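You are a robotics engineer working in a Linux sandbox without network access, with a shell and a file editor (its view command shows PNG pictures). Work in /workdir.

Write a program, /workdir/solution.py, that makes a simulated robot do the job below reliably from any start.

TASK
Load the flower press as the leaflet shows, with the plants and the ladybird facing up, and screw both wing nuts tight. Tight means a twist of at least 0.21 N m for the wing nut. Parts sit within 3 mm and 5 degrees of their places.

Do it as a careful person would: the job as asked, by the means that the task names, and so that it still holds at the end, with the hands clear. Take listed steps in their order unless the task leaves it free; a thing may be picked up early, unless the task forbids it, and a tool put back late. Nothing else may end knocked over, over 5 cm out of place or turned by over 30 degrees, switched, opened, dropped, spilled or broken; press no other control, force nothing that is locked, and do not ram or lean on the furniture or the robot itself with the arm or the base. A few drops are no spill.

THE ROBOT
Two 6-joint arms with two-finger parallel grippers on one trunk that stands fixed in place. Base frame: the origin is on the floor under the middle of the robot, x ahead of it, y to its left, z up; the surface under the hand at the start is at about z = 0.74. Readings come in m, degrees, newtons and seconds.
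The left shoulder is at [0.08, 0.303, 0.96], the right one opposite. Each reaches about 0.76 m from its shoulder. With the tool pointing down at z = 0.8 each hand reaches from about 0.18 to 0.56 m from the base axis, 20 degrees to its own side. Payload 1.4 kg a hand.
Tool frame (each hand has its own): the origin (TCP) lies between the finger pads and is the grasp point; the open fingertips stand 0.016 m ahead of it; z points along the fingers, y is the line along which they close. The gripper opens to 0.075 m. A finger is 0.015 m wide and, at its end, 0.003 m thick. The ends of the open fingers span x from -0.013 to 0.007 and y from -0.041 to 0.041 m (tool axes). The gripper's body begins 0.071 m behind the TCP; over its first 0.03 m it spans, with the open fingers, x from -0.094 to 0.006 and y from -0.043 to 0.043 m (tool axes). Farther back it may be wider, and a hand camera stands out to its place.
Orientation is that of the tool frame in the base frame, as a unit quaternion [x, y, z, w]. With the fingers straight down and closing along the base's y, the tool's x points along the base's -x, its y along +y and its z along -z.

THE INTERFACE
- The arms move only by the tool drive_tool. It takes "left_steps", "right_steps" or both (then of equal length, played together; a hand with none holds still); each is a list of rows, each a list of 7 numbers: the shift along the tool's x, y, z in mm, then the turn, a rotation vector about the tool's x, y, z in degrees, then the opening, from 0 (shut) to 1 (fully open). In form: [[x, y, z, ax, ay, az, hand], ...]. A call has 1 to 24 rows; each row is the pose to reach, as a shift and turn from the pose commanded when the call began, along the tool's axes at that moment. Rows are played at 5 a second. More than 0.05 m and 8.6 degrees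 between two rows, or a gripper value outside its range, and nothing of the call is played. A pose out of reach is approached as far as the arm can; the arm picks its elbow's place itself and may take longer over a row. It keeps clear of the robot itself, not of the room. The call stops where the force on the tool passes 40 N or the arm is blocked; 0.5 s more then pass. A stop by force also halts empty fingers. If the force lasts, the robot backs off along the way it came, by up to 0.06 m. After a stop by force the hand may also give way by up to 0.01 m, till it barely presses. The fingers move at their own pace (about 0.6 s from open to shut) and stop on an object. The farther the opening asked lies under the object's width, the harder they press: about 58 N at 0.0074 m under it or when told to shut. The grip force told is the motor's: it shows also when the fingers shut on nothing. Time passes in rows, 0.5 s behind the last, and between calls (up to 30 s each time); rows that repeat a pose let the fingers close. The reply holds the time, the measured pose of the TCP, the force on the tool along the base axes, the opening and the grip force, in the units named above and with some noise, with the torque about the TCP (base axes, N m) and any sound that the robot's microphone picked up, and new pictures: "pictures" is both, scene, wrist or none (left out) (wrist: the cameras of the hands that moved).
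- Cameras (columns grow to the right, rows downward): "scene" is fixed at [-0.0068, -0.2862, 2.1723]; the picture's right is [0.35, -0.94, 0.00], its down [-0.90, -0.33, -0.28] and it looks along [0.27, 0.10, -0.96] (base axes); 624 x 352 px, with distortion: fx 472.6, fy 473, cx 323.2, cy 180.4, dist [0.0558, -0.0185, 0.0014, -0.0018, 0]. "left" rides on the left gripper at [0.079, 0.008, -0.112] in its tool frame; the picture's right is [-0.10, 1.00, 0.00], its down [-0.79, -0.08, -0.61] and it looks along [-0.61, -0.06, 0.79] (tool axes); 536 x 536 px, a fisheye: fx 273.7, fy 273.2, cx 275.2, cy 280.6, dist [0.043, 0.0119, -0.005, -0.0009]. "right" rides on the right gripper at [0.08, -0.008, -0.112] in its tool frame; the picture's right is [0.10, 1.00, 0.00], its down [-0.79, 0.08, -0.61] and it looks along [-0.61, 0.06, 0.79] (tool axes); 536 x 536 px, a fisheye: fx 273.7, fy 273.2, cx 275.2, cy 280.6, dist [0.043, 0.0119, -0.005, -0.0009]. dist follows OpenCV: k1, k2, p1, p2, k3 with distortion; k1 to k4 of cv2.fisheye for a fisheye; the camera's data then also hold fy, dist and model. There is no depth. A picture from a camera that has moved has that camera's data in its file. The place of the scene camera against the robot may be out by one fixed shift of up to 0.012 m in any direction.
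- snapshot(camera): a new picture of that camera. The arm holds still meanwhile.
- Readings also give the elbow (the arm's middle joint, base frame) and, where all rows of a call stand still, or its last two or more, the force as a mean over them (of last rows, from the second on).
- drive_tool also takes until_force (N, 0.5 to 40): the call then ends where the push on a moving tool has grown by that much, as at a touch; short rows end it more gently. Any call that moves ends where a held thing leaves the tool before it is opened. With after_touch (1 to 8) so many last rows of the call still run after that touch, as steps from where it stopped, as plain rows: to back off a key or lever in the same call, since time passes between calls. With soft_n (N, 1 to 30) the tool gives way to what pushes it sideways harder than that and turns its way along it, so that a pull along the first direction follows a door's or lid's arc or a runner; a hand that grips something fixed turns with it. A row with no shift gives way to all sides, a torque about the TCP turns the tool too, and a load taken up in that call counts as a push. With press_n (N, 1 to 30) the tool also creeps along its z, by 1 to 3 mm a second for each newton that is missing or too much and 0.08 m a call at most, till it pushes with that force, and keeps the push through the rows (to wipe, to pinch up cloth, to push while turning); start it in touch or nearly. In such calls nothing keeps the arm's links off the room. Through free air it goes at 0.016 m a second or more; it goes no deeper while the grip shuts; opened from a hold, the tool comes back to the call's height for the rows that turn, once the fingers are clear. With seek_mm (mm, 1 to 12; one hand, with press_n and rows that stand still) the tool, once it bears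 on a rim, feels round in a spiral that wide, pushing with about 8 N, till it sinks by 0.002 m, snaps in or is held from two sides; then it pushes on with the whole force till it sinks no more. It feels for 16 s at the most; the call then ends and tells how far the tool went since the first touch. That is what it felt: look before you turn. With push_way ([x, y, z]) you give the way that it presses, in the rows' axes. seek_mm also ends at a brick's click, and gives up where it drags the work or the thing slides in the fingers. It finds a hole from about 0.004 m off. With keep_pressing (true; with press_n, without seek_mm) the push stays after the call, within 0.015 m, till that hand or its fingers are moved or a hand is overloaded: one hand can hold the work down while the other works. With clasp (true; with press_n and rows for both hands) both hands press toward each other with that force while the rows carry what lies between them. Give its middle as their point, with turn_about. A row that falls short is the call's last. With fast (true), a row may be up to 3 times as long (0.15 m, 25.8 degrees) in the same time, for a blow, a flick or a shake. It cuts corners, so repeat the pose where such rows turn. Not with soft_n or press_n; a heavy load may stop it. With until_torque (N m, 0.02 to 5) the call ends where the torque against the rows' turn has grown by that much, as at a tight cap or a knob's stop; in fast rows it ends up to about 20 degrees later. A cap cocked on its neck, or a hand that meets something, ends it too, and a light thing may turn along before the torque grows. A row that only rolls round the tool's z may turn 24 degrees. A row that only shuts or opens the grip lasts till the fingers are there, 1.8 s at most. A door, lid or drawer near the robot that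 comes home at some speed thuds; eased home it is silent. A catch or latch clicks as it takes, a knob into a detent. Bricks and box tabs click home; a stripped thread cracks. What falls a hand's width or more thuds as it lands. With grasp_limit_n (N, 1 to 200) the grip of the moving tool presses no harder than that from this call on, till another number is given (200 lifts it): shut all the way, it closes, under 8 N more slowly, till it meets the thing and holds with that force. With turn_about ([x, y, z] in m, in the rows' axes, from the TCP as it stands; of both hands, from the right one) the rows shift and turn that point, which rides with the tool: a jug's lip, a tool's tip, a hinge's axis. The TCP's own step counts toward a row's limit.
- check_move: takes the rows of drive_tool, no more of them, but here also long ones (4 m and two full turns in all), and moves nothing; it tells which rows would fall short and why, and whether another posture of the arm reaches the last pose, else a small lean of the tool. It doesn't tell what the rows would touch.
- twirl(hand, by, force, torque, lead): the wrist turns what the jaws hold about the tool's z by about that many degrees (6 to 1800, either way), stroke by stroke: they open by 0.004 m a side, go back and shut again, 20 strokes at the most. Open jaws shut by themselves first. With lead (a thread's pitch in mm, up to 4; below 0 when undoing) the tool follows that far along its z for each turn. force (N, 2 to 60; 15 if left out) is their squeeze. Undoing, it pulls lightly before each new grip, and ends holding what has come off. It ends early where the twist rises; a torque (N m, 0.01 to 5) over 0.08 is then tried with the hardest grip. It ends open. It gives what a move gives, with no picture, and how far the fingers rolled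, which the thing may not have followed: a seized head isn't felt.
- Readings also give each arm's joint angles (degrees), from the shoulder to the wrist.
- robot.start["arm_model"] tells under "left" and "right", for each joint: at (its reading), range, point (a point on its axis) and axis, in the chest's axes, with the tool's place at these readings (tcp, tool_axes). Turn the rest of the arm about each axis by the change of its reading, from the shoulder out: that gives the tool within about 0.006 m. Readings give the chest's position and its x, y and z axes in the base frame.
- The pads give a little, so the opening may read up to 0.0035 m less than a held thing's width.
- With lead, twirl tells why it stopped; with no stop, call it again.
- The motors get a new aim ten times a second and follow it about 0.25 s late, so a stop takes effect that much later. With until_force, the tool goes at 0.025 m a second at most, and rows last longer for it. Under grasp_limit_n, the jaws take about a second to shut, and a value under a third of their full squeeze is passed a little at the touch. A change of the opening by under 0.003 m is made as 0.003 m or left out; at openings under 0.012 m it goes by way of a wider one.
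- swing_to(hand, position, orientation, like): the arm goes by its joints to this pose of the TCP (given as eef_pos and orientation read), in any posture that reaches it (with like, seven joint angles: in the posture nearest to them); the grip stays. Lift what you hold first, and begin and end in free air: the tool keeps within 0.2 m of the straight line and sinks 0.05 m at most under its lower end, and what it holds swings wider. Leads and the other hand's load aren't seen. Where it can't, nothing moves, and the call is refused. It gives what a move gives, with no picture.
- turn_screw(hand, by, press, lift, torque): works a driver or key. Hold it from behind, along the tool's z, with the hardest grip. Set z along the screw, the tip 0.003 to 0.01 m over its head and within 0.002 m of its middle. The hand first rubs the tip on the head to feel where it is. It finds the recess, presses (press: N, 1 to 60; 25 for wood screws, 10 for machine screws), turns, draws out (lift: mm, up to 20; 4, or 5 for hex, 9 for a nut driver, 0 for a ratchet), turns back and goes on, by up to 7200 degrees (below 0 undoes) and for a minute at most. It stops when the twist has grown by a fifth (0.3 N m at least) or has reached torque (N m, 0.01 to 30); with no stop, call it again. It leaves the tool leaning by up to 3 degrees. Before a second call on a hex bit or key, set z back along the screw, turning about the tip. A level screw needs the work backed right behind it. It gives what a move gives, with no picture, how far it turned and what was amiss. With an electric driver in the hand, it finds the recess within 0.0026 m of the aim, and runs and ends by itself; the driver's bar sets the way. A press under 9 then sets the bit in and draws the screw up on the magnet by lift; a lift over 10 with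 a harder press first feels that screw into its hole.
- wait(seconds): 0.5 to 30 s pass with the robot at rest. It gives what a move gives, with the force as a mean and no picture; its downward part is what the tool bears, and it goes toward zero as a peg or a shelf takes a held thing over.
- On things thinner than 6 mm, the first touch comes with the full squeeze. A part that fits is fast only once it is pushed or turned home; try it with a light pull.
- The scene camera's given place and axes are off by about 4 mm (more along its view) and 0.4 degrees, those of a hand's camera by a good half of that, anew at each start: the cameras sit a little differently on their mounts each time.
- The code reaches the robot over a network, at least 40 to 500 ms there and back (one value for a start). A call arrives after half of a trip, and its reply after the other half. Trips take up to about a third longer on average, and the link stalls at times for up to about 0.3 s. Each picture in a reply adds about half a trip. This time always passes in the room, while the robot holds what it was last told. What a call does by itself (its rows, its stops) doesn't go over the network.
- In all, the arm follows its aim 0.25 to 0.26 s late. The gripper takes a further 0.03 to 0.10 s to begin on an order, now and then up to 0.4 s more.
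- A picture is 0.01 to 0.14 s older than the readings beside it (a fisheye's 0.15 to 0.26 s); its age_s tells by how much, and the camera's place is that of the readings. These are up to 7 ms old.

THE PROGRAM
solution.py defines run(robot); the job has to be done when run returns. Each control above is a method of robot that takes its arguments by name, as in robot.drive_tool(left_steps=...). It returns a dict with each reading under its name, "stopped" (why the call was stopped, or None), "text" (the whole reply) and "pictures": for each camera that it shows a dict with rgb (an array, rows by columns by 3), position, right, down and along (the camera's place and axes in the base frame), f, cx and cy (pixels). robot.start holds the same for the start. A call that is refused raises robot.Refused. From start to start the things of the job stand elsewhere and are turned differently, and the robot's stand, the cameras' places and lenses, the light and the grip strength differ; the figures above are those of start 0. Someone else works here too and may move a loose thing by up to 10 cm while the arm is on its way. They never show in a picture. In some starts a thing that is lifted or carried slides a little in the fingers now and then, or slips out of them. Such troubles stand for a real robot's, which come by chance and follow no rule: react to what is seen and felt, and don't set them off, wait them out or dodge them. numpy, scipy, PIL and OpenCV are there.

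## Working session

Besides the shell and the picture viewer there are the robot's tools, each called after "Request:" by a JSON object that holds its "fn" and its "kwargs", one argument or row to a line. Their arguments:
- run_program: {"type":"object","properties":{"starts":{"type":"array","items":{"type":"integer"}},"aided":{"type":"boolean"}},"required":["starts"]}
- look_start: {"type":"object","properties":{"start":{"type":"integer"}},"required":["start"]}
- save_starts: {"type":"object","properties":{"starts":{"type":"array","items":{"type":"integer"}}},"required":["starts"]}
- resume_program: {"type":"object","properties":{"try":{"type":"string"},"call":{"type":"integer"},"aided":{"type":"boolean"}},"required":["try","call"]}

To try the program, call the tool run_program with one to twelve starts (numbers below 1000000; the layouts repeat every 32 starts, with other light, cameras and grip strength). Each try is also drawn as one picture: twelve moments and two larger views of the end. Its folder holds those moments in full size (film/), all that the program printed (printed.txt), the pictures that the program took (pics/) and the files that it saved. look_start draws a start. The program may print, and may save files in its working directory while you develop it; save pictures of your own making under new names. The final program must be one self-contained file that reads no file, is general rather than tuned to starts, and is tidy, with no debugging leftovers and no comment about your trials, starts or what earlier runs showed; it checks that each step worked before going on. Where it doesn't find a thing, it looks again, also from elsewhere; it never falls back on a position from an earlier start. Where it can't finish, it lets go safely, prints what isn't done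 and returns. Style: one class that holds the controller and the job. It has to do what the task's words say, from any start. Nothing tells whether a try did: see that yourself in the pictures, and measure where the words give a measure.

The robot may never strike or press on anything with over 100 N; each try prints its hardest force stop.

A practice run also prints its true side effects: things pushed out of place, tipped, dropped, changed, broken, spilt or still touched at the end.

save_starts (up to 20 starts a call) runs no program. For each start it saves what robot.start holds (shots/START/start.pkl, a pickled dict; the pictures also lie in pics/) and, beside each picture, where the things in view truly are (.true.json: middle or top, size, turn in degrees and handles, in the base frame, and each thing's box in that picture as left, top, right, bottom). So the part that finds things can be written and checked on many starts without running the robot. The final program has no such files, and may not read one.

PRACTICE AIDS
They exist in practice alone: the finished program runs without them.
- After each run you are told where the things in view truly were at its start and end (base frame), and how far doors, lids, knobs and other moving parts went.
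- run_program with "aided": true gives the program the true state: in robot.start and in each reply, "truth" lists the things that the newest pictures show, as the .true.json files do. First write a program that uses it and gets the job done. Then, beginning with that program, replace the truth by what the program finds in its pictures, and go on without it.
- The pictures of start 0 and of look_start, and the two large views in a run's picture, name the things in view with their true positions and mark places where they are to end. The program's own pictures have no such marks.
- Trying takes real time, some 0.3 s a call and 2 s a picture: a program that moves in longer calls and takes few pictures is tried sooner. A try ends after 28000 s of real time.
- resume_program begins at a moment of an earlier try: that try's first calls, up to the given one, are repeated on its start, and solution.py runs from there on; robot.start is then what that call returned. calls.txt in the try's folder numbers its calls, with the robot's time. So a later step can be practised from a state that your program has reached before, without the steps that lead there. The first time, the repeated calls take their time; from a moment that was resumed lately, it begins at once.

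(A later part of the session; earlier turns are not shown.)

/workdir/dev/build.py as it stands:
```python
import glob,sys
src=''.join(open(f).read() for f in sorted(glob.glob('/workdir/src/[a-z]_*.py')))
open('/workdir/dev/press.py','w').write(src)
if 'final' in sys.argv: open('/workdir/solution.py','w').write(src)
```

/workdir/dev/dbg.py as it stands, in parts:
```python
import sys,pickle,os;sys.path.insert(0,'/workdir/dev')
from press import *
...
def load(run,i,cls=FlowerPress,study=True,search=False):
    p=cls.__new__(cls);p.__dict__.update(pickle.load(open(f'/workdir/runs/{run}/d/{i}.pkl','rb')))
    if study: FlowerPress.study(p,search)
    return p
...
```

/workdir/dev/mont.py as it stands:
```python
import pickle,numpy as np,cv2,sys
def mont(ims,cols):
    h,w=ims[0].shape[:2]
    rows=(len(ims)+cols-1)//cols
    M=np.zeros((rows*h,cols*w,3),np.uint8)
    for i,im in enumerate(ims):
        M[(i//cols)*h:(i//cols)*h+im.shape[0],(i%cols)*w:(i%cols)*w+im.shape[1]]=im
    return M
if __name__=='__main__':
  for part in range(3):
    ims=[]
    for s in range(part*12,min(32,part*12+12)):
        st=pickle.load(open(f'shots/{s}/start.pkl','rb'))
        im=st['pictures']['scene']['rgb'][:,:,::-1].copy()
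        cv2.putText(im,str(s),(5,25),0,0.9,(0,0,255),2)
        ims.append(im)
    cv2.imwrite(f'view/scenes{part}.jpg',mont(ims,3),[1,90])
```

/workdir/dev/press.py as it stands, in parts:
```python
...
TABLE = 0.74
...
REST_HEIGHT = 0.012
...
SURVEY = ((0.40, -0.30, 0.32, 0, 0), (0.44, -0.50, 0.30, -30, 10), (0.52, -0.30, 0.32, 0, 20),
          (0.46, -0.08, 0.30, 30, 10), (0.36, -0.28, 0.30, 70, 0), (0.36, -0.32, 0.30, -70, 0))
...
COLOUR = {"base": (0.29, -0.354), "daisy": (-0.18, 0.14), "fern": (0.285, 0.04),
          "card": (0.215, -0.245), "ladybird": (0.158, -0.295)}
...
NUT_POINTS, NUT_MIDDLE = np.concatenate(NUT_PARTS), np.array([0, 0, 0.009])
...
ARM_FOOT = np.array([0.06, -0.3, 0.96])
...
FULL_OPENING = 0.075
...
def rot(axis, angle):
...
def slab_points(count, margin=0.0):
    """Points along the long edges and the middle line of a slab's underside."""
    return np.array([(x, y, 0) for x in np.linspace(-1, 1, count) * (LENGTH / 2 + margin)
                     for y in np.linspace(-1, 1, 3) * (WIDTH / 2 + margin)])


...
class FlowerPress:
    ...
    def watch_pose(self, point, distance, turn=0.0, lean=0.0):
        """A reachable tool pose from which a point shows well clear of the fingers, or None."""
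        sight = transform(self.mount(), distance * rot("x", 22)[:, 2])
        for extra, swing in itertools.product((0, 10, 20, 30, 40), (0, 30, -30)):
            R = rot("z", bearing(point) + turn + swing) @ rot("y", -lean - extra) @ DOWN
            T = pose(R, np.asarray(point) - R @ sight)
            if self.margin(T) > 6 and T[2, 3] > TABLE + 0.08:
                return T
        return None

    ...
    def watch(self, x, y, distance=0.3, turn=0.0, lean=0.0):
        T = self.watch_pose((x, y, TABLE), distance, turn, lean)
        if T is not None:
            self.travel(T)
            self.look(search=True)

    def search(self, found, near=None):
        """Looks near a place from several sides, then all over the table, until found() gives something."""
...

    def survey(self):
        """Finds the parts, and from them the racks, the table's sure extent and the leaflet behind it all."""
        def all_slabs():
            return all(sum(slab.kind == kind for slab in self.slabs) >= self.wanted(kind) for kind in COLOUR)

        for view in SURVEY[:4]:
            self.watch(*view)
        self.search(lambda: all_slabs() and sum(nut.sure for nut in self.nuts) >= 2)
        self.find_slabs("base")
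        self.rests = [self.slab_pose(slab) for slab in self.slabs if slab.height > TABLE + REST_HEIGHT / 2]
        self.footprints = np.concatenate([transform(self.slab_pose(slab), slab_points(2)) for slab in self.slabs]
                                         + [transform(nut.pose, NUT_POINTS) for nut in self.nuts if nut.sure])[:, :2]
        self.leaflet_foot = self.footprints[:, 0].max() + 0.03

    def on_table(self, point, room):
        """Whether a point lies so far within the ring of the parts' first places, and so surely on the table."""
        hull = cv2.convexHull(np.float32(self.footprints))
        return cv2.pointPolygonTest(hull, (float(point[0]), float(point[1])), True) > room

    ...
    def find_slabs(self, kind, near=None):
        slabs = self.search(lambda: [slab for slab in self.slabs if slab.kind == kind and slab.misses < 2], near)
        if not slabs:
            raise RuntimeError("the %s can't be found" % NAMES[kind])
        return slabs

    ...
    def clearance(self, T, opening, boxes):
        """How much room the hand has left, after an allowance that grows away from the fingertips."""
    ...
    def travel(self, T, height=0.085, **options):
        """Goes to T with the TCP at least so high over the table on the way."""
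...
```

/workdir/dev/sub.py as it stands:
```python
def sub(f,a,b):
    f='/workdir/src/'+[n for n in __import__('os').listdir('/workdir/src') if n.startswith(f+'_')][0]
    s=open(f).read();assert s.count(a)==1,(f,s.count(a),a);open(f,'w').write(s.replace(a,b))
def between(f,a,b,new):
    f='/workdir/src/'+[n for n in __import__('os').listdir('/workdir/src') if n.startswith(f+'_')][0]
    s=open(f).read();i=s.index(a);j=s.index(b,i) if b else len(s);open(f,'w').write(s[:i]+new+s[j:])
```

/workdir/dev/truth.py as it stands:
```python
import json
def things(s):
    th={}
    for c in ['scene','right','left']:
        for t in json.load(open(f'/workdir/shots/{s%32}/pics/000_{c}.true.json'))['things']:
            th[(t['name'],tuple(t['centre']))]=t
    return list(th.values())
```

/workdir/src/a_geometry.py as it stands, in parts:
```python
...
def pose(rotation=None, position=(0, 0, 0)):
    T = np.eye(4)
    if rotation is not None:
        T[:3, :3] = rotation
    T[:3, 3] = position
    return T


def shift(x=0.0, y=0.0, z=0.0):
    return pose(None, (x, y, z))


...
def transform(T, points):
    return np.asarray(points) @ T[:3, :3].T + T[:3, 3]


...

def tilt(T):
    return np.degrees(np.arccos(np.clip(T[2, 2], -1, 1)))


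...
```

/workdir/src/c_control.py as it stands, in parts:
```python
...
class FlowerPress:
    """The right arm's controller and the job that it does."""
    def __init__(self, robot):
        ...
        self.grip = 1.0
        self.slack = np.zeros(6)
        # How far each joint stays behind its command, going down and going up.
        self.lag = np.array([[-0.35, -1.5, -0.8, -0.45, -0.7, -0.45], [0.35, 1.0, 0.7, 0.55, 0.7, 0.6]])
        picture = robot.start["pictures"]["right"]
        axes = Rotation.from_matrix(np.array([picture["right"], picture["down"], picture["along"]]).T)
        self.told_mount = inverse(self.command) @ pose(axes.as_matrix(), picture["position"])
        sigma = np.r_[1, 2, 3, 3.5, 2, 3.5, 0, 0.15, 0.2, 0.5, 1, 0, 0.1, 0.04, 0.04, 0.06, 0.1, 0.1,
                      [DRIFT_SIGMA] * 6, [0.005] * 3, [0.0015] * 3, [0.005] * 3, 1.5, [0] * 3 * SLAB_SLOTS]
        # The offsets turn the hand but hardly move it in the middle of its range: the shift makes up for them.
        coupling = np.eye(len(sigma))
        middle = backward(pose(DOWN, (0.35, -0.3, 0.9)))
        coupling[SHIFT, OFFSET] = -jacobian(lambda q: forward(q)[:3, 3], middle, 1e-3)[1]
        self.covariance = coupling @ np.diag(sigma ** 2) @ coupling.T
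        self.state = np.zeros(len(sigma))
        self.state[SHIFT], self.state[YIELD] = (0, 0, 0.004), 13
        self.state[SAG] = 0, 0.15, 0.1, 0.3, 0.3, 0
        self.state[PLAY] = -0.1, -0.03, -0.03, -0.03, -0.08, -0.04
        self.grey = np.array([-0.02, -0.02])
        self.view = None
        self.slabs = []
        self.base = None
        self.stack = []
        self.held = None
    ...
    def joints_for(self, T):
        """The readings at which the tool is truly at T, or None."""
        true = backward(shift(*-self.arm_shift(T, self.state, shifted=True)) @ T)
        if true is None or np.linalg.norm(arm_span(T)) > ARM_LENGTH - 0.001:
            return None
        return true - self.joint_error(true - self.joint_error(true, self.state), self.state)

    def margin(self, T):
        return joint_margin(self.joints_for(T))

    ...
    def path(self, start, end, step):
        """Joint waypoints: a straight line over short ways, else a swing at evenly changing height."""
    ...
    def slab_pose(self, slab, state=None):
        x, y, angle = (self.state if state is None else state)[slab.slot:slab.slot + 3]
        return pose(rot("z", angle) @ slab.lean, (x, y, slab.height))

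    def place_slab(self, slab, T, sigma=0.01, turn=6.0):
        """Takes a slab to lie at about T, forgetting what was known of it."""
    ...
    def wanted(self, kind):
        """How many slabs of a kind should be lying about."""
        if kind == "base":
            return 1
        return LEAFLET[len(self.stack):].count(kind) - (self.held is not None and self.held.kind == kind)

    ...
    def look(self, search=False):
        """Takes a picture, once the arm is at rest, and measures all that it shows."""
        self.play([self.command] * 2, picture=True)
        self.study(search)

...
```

```bash
cd /workdir && cat > /tmp/ed.py <<'E'
import sys;sys.path.insert(0,'/workdir/dev')
from sub import *
sub('c','[0.005] * 3, 1.5, [0]','[0.005] * 3, 1.2, [0]')
sub('c','(0, 0, 0.004), 13','(0, 0, 0.004), 11.5')
sub('d','if self.margin(T) > 6 and T[2, 3] > TABLE + 0.08:','if self.margin(T) > 6 and T[2, 3] > TABLE + 0.08 and self.clearance(T, FULL_OPENING, []) > 0:') if 0 else 0
sub('c','if self.margin(T) > 6 and T[2, 3] > TABLE + 0.08:','if self.margin(T) > 6 and T[2, 3] > TABLE + 0.08 and self.clearance(T, FULL_OPENING, []) > 0:')
between('d','    def survey(self):','    def on_table','''    def outline_parts(self):
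        """Notes where the parts lie: the table surely reaches that far, and the leaflet stands behind them all."""
        self.footprints = np.concatenate([transform(self.slab_pose(slab), slab_points(2)) for slab in self.slabs]
                                         + [transform(nut.pose, NUT_POINTS) for nut in self.nuts if nut.sure])[:, :2]
        self.leaflet_foot = self.footprints[:, 0].max() + 0.03

    def watch_stretched(self):
        """Looks at the farthest slab with the elbow as straight as can be, which shows the arm's shift."""
        point = max((self.slab_pose(slab)[:3, 3] for slab in self.slabs), key=reach_of)
        views = [self.watch_pose(point, distance, 0, lean) for distance in (0.24, 0.27, 0.3) for lean in (-10, -5)]
        views = [T for T in views if T is not None]
        if views:
            self.travel(min(views, key=lambda T: self.joints_for(T)[2]))
            self.look(search=True)

    def survey(self):
        """Finds the parts, and from them the racks."""
        def all_slabs():
            return all(sum(slab.kind == kind for slab in self.slabs) >= self.wanted(kind) for kind in COLOUR)

        for view in SURVEY[:4]:
            self.watch(*view)
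        self.find_slabs("base")
        self.outline_parts()
        self.watch_stretched()
        self.search(lambda: all_slabs() and sum(nut.sure for nut in self.nuts) >= 2)
        self.outline_parts()
        self.rests = [self.slab_pose(slab) for slab in self.slabs if slab.height > TABLE + REST_HEIGHT / 2]

''')
sub('a','def tilt(T):','''def reach_of(point):
    return np.hypot(point[0] - ARM_FOOT[0], point[1] - ARM_FOOT[1])


def tilt(T):''')
E
python /tmp/ed.py && python dev/build.py && cat > dev/far.py <<'E'
import sys;sys.path.insert(0,'/workdir/dev')
from dbg import *
from truth import things
KIND={'flower press base':'base','daisy blotter':'daisy','fern blotter':'fern','corrugated card':'card','ladybird board':'ladybird'}
def world(s):
    r=SimpleNamespace(start=pickle.load(open(f'/workdir/shots/{s}/start.pkl','rb')))
    p=FlowerPress(r);p.state[:33]=0
    for t in things(s):
        k=KIND.get(t['name'])
        if k:
            b=SimpleNamespace(kind=k,flat=True,seen=True,misses=0)
            if any(np.linalg.norm(p.slab_pose(o)[:2,3]-t['centre'][:2])<.01 for o in p.slabs): continue
            p.place_slab(b,pose(rot('z',t['yaw']),(*t['centre'][:2],TABLE+(k!='base')*REST_HEIGHT)))
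            if k=='base': p.base=b
            else: p.rests.append(p.slab_pose(b))
        elif t['name']=='wing nut':
            p.nuts.append(SimpleNamespace(kind='nut',pose=pose(rot('z',t['yaw']),(*t['centre'][:2],TABLE))@pose(rot('x',90),(0,.009,.0067)),sure=True,misses=0,seen=True))
    p.outline_parts()
    return p
if __name__=='__main__':
  for s in range(32):
    p=world(s)
    point = max((p.slab_pose(slab)[:3, 3] for slab in p.slabs), key=reach_of)
    V=[p.watch_pose(point, d, 0, l) for d in (0.24, 0.27, 0.3) for l in (-10, -5)]
    print(s,len(p.slabs),'r %.2f foot %.2f q3 %.0f'%(reach_of(point),p.leaflet_foot,min(p.joints_for(T)[2] for T in V if T is not None)),end=' | ')
E
python dev/far.py; python - <<'E'
import sys;sys.path.insert(0,'/workdir/dev')
from dbg import *
from mont import mont
ims=[]
for i in (25,28):
    p=pickle.load(open(f'/workdir/runs/034_start31/d/{i}.pkl','rb'))
for run,i in (('031_start40',15),('031_start50',28),('031_start40',16)):
    d=pickle.load(open(f'/workdir/runs/{run}/d/{i}.pkl','rb'));im=d['reply']['pictures']['right']['rgb'][:,:,::-1]
    x0,y0=(40,100) if i==15 else (300,60) if i==28 else (300,130)
    ims.append(cv2.resize(np.ascontiguousarray(im[y0:y0+220,x0:x0+220]),None,fx=2.4,fy=2.4,interpolation=cv2.INTER_CUBIC))
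cv2.imwrite('/workdir/view/a.jpg',mont(ims,3))
E
```

```text
Traceback (most recent call last):
  File "/tmp/ed.py", line 6, in <module>
    sub('c','if self.margin(T) > 6 and T[2, 3] > TABLE + 0.08:','if self.margin(T) > 6 and T[2, 3] > TABLE + 0.08 and self.clearance(T, FULL_OPENING, []) > 0:')
    ~~~^^^^^^^^^^^^^^^^^^^^^^^^^^^^^^^^^^^^^^^^^^^^^^^^^^^^^^^^^^^^^^^^^^^^^^^^^^^^^^^^^^^^^^^^^^^^^^^^^^^^^^^^^^^^^^^^^^^^^^^^^^^^^^^^^^^^^^^^^^^^^^^^^^^^^^^^^
  File "/workdir/dev/sub.py", line 3, in sub
    s=open(f).read();assert s.count(a)==1,(f,s.count(a),a);open(f,'w').write(s.replace(a,b))
                            ^^^^^^^^^^^^^
AssertionError: ('/workdir/src/c_control.py', 0, 'if self.margin(T) > 6 and T[2, 3] > TABLE + 0.08:')
Traceback (most recent call last):
  File "/workdir/dev/far.py", line 28, in <module>
    if pl is None or pl.cost>4: out.append('%s r%.2f %s front%s'%(k,r,'NONE' if pl is None else '%.1f'%pl.cost,front))
                     ^^^^^^^
AttributeError: 'types.SimpleNamespace' object has no attribute 'cost'
```

View /workdir/view/a.jpg

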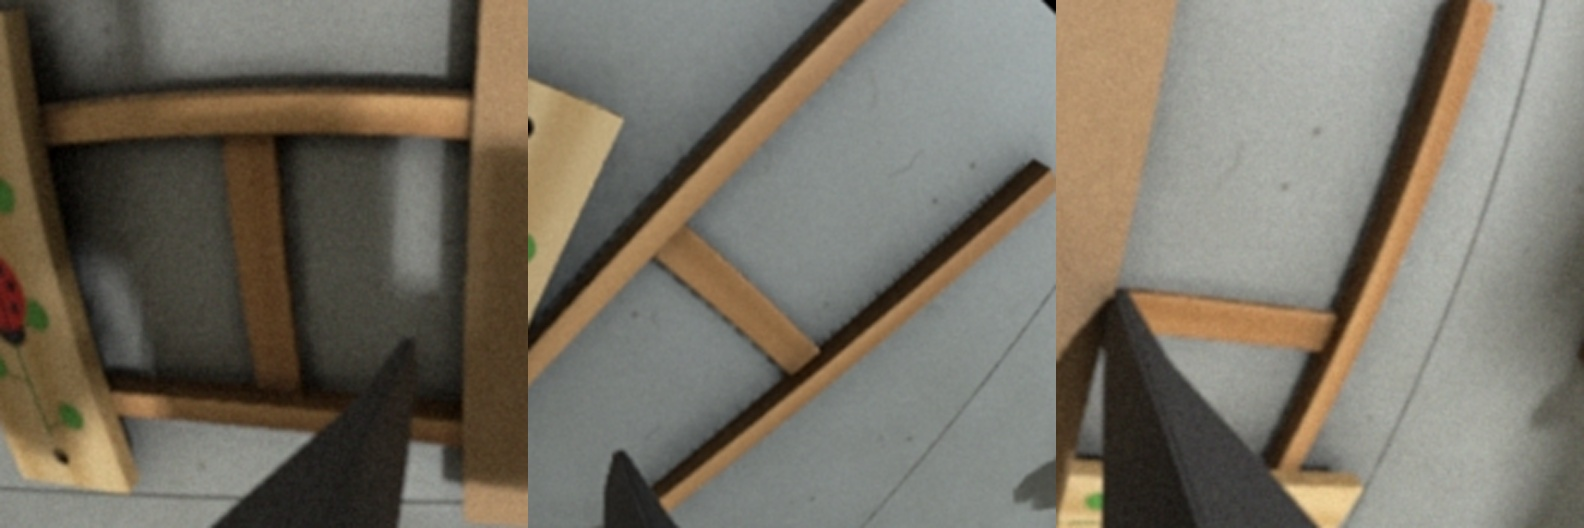

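```bash
cd /workdir && ls -la src dev && cat /tmp/ed.py && wc -l src/*
```

```text
dev:
total 308
drwxr-xr-x 3 agent agent   4096 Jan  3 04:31 .
drwxr-xr-x 9 agent agent   4096 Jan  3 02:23 ..
drwxr-xr-x 2 agent agent   4096 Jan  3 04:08 __pycache__
-rw-r--r-- 1 agent agent    211 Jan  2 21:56 build.py
-rw-r--r-- 1 agent agent   2155 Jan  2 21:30 cal1.py
-rw-r--r-- 1 agent agent   2511 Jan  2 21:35 cal2.py
-rw-r--r-- 1 agent agent   1571 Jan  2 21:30 cal3.py
-rw-r--r-- 1 agent agent   1116 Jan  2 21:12 cam.py
-rw-r--r-- 1 agent agent   2188 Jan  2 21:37 col.py
-rw-r--r-- 1 agent agent   8530 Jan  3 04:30 dbg.py
-rw-r--r-- 1 agent agent   1024 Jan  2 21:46 f1.py
-rw-r--r-- 1 agent agent    313 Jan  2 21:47 f2.py
-rw-r--r-- 1 agent agent   1791 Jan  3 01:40 far.py
-rw-r--r-- 1 agent agent   3966 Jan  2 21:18 fit0.py
-rw-r--r-- 1 agent agent    819 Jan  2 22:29 h1.py
-rw-r--r-- 1 agent agent    883 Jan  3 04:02 h2.py
-rw-r--r-- 1 agent agent    722 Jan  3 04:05 h3.py
-rw-r--r-- 1 agent agent    970 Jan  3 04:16 j1.py
-rw-r--r-- 1 agent agent   1551 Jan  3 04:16 j2.py
-rw-r--r-- 1 agent agent   1353 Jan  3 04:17 j3.py
-rw-r--r-- 1 agent agent    914 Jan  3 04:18 j4.py
-rw-r--r-- 1 agent agent   1991 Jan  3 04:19 j5.py
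-rw-r--r-- 1 agent agent   2461 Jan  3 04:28 j6.py
-rw-r--r-- 1 agent agent   2037 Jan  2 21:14 kin.py
-rw-r--r-- 1 agent agent    888 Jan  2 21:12 kin0.py
-rw-r--r-- 1 agent agent   1039 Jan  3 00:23 lay.py
-rwxr-xr-x 1 agent agent    307 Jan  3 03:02 lg.sh
-rw-r--r-- 1 agent agent    649 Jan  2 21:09 mont.py
-rw-r--r-- 1 agent agent    898 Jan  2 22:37 n1.py
-rw-r--r-- 1 agent agent   2533 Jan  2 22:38 n2.py
-rw-r--r-- 1 agent agent   1003 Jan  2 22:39 n3.py
-rw-r--r-- 1 agent agent   1560 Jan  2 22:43 n4.py
-rw-r--r-- 1 agent agent    747 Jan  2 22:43 n5.py
-rw-r--r-- 1 agent agent 102973 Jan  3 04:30 press.py
-rw-r--r-- 1 agent agent   1032 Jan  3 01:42 pull.py
-rw-r--r-- 1 agent agent    370 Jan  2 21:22 ramp.py
-rw-r--r-- 1 agent agent   1090 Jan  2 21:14 reach.py
-rw-r--r-- 1 agent agent   1316 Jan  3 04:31 replay.py
-rw-r--r-- 1 agent agent   2033 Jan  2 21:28 rob.py
-rw-r--r-- 1 agent agent    966 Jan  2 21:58 sh.py
-rw-r--r-- 1 agent agent    611 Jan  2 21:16 show.py
-rw-r--r-- 1 agent agent    224 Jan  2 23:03 sides.py
-rw-r--r-- 1 agent agent    438 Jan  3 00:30 sub.py
-rw-r--r-- 1 agent agent    646 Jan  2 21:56 t1.py
-rw-r--r-- 1 agent agent    300 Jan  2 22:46 t2.py
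-rw-r--r-- 1 agent agent    862 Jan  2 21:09 tab.py
-rw-r--r-- 1 agent agent    247 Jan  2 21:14 truth.py
-rw-r--r-- 1 agent agent   7425 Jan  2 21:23 vis.py
-rw-r--r-- 1 agent agent    509 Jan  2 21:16 z1.py

src:
total 128
drwxr-xr-x 2 agent agent  4096 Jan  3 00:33 .
drwxr-xr-x 9 agent agent  4096 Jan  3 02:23 ..
-rw-r--r-- 1 agent agent  8402 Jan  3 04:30 a_geometry.py
-rw-r--r-- 1 agent agent 20928 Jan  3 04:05 b_vision.py
-rw-r--r-- 1 agent agent 24904 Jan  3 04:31 c_control.py
-rw-r--r-- 1 agent agent  3434 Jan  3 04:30 d_survey.py
-rw-r--r-- 1 agent agent 17206 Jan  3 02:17 e_sheets.py
-rw-r--r-- 1 agent agent 11148 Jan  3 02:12 f_nuts.py
-rw-r--r-- 1 agent agent 16953 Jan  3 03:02 g_screw.py
import sys;sys.path.insert(0,'/workdir/dev')
from sub import *
sub('c','[0.005] * 3, 1.5, [0]','[0.005] * 3, 1.2, [0]')
sub('c','(0, 0, 0.004), 13','(0, 0, 0.004), 11.5')
sub('d','if self.margin(T) > 6 and T[2, 3] > TABLE + 0.08:','if self.margin(T) > 6 and T[2, 3] > TABLE + 0.08 and self.clearance(T, FULL_OPENING, []) > 0:') if 0 else 0
sub('c','if self.margin(T) > 6 and T[2, 3] > TABLE + 0.08:','if self.margin(T) > 6 and T[2, 3] > TABLE + 0.08 and self.clearance(T, FULL_OPENING, []) > 0:')
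between('d','    def survey(self):','    def on_table','''    def outline_parts(self):
        """Notes where the parts lie: the table surely reaches that far, and the leaflet stands behind them all."""
        self.footprints = np.concatenate([transform(self.slab_pose(slab), slab_points(2)) for slab in self.slabs]
                                         + [transform(nut.pose, NUT_POINTS) for nut in self.nuts if nut.sure])[:, :2]
        self.leaflet_foot = self.footprints[:, 0].max() + 0.03

    def watch_stretched(self):
        """Looks at the farthest slab with the elbow as straight as can be, which shows the arm's shift."""
        point = max((self.slab_pose(slab)[:3, 3] for slab in self.slabs), key=reach_of)
        views = [self.watch_pose(point, distance, 0, lean) for distance in (0.24, 0.27, 0.3) for lean in (-10, -5)]
        views = [T for T in views if T is not None]
        if views:
            self.travel(min(views, key=lambda T: self.joints_for(T)[2]))
            self.look(search=True)

    def survey(self):
        """Finds the parts, and from them the racks."""
        def all_slabs():
            return all(sum(slab.kind == kind for slab in self.slabs) >= self.wanted(kind) for kind in COLOUR)

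        for view in SURVEY[:4]:
            self.watch(*view)
        self.find_slabs("base")
        self.outline_parts()
        self.watch_stretched()
        self.search(lambda: all_slabs() and sum(nut.sure for nut in self.nuts) >= 2)
        self.outline_parts()
        self.rests = [self.slab_pose(slab) for slab in self.slabs if slab.height > TABLE + REST_HEIGHT / 2]

''')
sub('a','def tilt(T):','''def reach_of(point):
    return np.hypot(point[0] - ARM_FOOT[0], point[1] - ARM_FOOT[1])


def tilt(T):''')
   211 src/a_geometry.py
   418 src/b_vision.py
   478 src/c_control.py
    64 src/d_survey.py
   324 src/e_sheets.py
   200 src/f_nuts.py
   327 src/g_screw.py
  2022 total
```

```bash
cd /workdir && cat src/a_geometry.py
```

```text
"""Loads the flower press with the right hand and screws its two wing nuts tight.

The hand's camera finds every part. Its pictures also calibrate the arm, whose readings are
several degrees off, and every step is checked in a new picture before the next one begins.
Lengths are in metres, angles in degrees, poses are 4 x 4 matrices in the base frame.
"""
import itertools
from types import SimpleNamespace

import cv2
import numpy as np
from scipy.spatial.transform import Rotation

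# The parts. A slab's frame lies in the middle of its underside, with x through both holes.
TABLE = 0.74
LENGTH, WIDTH = 0.165, 0.054
HOLE_X, HOLE_RADIUS = 0.068, 0.00375
BOLT_RADIUS, BOLT_TOP, STACK_FOOT = 0.003, 0.045, 0.014
REST_HEIGHT = 0.012
THICKNESS = {"base": 0.012, "daisy": 0.003, "fern": 0.003, "card": 0.004, "ladybird": 0.009}
LEAFLET = ("daisy", "card", "fern", "card", "ladybird")
NAMES = {"base": "press", "daisy": "daisy blotter", "fern": "fern blotter", "card": "corrugated card",
         "ladybird": "ladybird board"}
# Points of the table to look at: x, y, distance, turn of the hand, lean of the hand.
SURVEY = ((0.40, -0.30, 0.32, 0, 0), (0.44, -0.50, 0.30, -30, 10), (0.52, -0.30, 0.32, 0, 20),
          (0.46, -0.08, 0.30, 30, 10), (0.36, -0.28, 0.30, 70, 0), (0.36, -0.32, 0.30, -70, 0))
# Colours as (log R/G, log B/G) against the grey table.
COLOUR = {"base": (0.29, -0.354), "daisy": (-0.18, 0.14), "fern": (0.285, 0.04),
          "card": (0.215, -0.245), "ladybird": (0.158, -0.295)}
COLOUR_SPREAD = 0.17
# The round leaves printed on the ladybird board, with the ladybird's head toward -x.
LEAVES, LEAF_RADIUS = [(-0.04827 + 0.01986 * k, -0.0141 * (-1) ** k) for k in range(6)], 0.0056
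# A wing nut's frame lies under its hub, with x along the wings. WING is one wing's outline in x and z.
HUB_RADIUS, HUB_HEIGHT, WING_SPAN, WING_GRIP = 0.00668, 0.0082, 0.032, 0.013
WING = np.array([(6, 0.8), (9.4, 2.2), (15.9, 10.55), (15.6, 15.2), (14.1, 17.3), (11, 17.4), (8.7, 16.4), (5, 8.3)]) / 1000
NUT_PARTS = [np.array([(HUB_RADIUS * np.cos(a), HUB_RADIUS * np.sin(a), z)
                       for a in np.arange(16) * np.pi / 8 for z in (0, HUB_HEIGHT)]),
             *(np.array([(side * x, y, z) for x, z in WING for y in (-0.0011, 0.0011)]) for side in (-1, 1))]
NUT_POINTS, NUT_MIDDLE = np.concatenate(NUT_PARTS), np.array([0, 0, 0.009])

# The right arm.
ARM_FOOT = np.array([0.06, -0.3, 0.96])
ARM_LENGTH = 0.5162
WRIST_TO_TCP = np.array([0.044, 0.0, 0.1663])
JOINT_LOW = np.array([-148.0, -88.0, 20.0, -88.0, 2.0, -118.0])
JOINT_HIGH = np.array([173.0, 118.0, 175.0, 88.0, 178.0, 118.0])
FLANGE = np.array([[0.0, 0, 1], [0, 1, 0], [-1, 0, 0]])
DOWN = np.diag([-1.0, 1, -1])
FULL_OPENING = 0.075
FINGERTIP = 0.016
TIP_CORNERS = np.array([(-0.013, 0, FINGERTIP), (0.005, 0, FINGERTIP)])
SHEET_OPENING, SHEET_SQUEEZE = 0.067, 15
NUT_OPENING, NUT_SQUEEZE = 0.048, 40
STROKE_OPENING, STROKE_SQUEEZE = 0.044, 60
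# Pressing down on a nut keeps the press from turning with it: forces in N, the twist asked for in N m.
RUN_PRESS, TIGHT_PRESS, TIGHT = 18, 29, 0.21
# Leaning by this much puts the wrist right over a nut, so that the arm stays still while the hand turns.
SCREW_LEAN = -15
# The joints' stiffness in N m per degree.
STIFFNESS = np.array([1.4, 1.4, 1.4, 0.7, 0.175, 0.175])


# ---------------------------------------------------------------- poses and kinematics

def rot(axis, angle):
    c, s = np.cos(np.radians(angle)), np.sin(np.radians(angle))
    if axis == "x":
        return np.array([[1, 0, 0], [0, c, -s], [0, s, c]])
    if axis == "y":
        return np.array([[c, 0, s], [0, 1, 0], [-s, 0, c]])
    return np.array([[c, -s, 0], [s, c, 0], [0, 0, 1]])


def pose(rotation=None, position=(0, 0, 0)):
    T = np.eye(4)
    if rotation is not None:
        T[:3, :3] = rotation
    T[:3, 3] = position
    return T


def shift(x=0.0, y=0.0, z=0.0):
    return pose(None, (x, y, z))


def inverse(T):
    return pose(T[:3, :3].T, -T[:3, :3].T @ T[:3, 3])


def transform(T, points):
    return np.asarray(points) @ T[:3, :3].T + T[:3, 3]


def twist(x):
    """The pose for a rotation vector in radians followed by a shift."""
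    return pose(cv2.Rodrigues(np.array(x[:3], float))[0], x[3:])


def untwist(T):
    return np.r_[Rotation.from_matrix(T[:3, :3]).as_rotvec(), T[:3, 3]]


def heading(T):
    return np.degrees(np.arctan2(T[1, 0], T[0, 0]))


def bearing(point):
    return np.degrees(np.arctan2(point[1] - ARM_FOOT[1], point[0] - ARM_FOOT[0]))


def tilt(T):
    return np.degrees(np.arccos(np.clip(T[2, 2], -1, 1)))


def wrap(angle, period=360.0):
    return (angle + period / 2) % period - period / 2


def arm_points(q):
    """Shoulder, elbow, forearm end and wrist centre, and the tool's pose, at joint angles q."""
    plane = rot("z", q[0])
    forearm = q[1] + q[2] - 90
    shoulder = ARM_FOOT + plane @ [0.02, 0, 0]
    elbow = shoulder + plane @ rot("y", q[1]) @ [0, 0, 0.264]
    end = elbow + plane @ rot("y", forearm) @ [0.245, 0, 0.06]
    last = plane @ rot("y", forearm + q[3])
    wrist = end + 0.074 * last[:, 0]
    R = last @ rot("z", 90 - q[4]) @ rot("x", q[5]) @ FLANGE
    return (shoulder, elbow, end, wrist), pose(R, wrist + R @ WRIST_TO_TCP)


def forward(q):
    return arm_points(q)[1]


def backward(T):
    """The joint angles of a tool pose, or None where it is too far away."""
    w = T[:3, 3] - T[:3, :3] @ WRIST_TO_TCP - ARM_FOOT
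    q1 = np.degrees(np.arctan2(w[1], w[0]))
    M = rot("z", -q1) @ T[:3, :3] @ FLANGE.T
    pitch = np.degrees(np.arctan2(-M[2, 0], M[0, 0]))
    lean = np.degrees(np.arcsin(np.clip(M[1, 0], -1, 1)))
    N = rot("z", -lean) @ rot("y", -pitch) @ M
    r = np.hypot(w[0], w[1]) - 0.02 - 0.074 * np.cos(np.radians(pitch))
    z = w[2] + 0.074 * np.sin(np.radians(pitch))
    upper, lower = 0.264, np.hypot(0.245, 0.06)
    cosine = (r * r + z * z - upper ** 2 - lower ** 2) / (2 * upper * lower)
    if abs(cosine) > 1:
        return None
    bend = np.arccos(cosine)
    q2 = np.degrees(np.arctan2(r, z) - np.arctan2(lower * np.sin(bend), upper + lower * cosine))
    q3 = np.degrees(bend + np.arctan2(0.06, 0.245))
    q6 = np.degrees(np.arctan2(N[2, 1], N[1, 1]))
    return np.array([q1, q2, q3, pitch - (q2 + q3 - 90), 90 - lean, q6])


def arm_span(T):
    """The line from the shoulder to the forearm's end at a tool pose."""
    wrist = T[:3, 3] - T[:3, :3] @ WRIST_TO_TCP - ARM_FOOT
    outward = wrist * [1, 1, 0] / np.hypot(wrist[0], wrist[1])
    last = outward * (outward @ T[:3, 2]) + [0, 0, T[2, 2]]
    return wrist - 0.02 * outward - 0.074 * last / np.linalg.norm(last)


def joint_margin(q):
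    return -99.0 if q is None else min((q - JOINT_LOW).min(), (JOINT_HIGH - q).min())


def gravity_torques(q):
    """Roughly what the arm's weight puts on each joint, in N m."""
    (shoulder, elbow, end, wrist), T = arm_points(q)
    side = rot("z", q[0])[:, 1]
    lean_axis = np.cross(side, wrist - end) / 0.074
    masses = ((1.0, (shoulder + elbow) / 2), (1.0, (elbow + end) / 2),
              (0.45, 0.3 * end + 0.7 * wrist), (1.0, wrist + 0.048 * T[:3, 2]))
    torques = np.zeros(6)
    for j, (point, axis) in enumerate(((shoulder, side), (elbow, side), (end, side), (wrist, lean_axis))):
        lever = sum(mass * (centre - point) for mass, centre in masses[j:])
        torques[j + 1] = 9.81 * (lever[0] * axis[1] - lever[1] * axis[0])
    return torques


def jacobian(function, x, step, columns=None):
    """A function's value and its numerical derivative."""
    value = function(x)
    J = np.zeros((len(value), len(x)))
    for k in range(len(x)) if columns is None else columns:
        moved = x.copy()
        moved[k] += step
        J[:, k] = (function(moved) - value) / step
    return value, J


def read_tool(reply):
    return pose(Rotation.from_quat(reply["right_orientation"]).as_matrix(), reply["right_eef_pos"])


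def read_joints(reply):
    """The joint angles that agree best with all the rounded readings of a reply."""
    told, tool = np.delete(reply["right_joint angles"], 2), read_tool(reply)

    def misfit(q):
        points, T = arm_points(q)
        error = untwist(inverse(tool) @ T)
        return np.r_[(q - told) / 0.04, error[:3] / 7e-4, error[3:] / 7e-5,
                     (points[1] - reply["right_elbow"]) / 2e-4]

    error, J = jacobian(misfit, told, 1e-3)
    return told - np.linalg.lstsq(J, error, rcond=None)[0]
```

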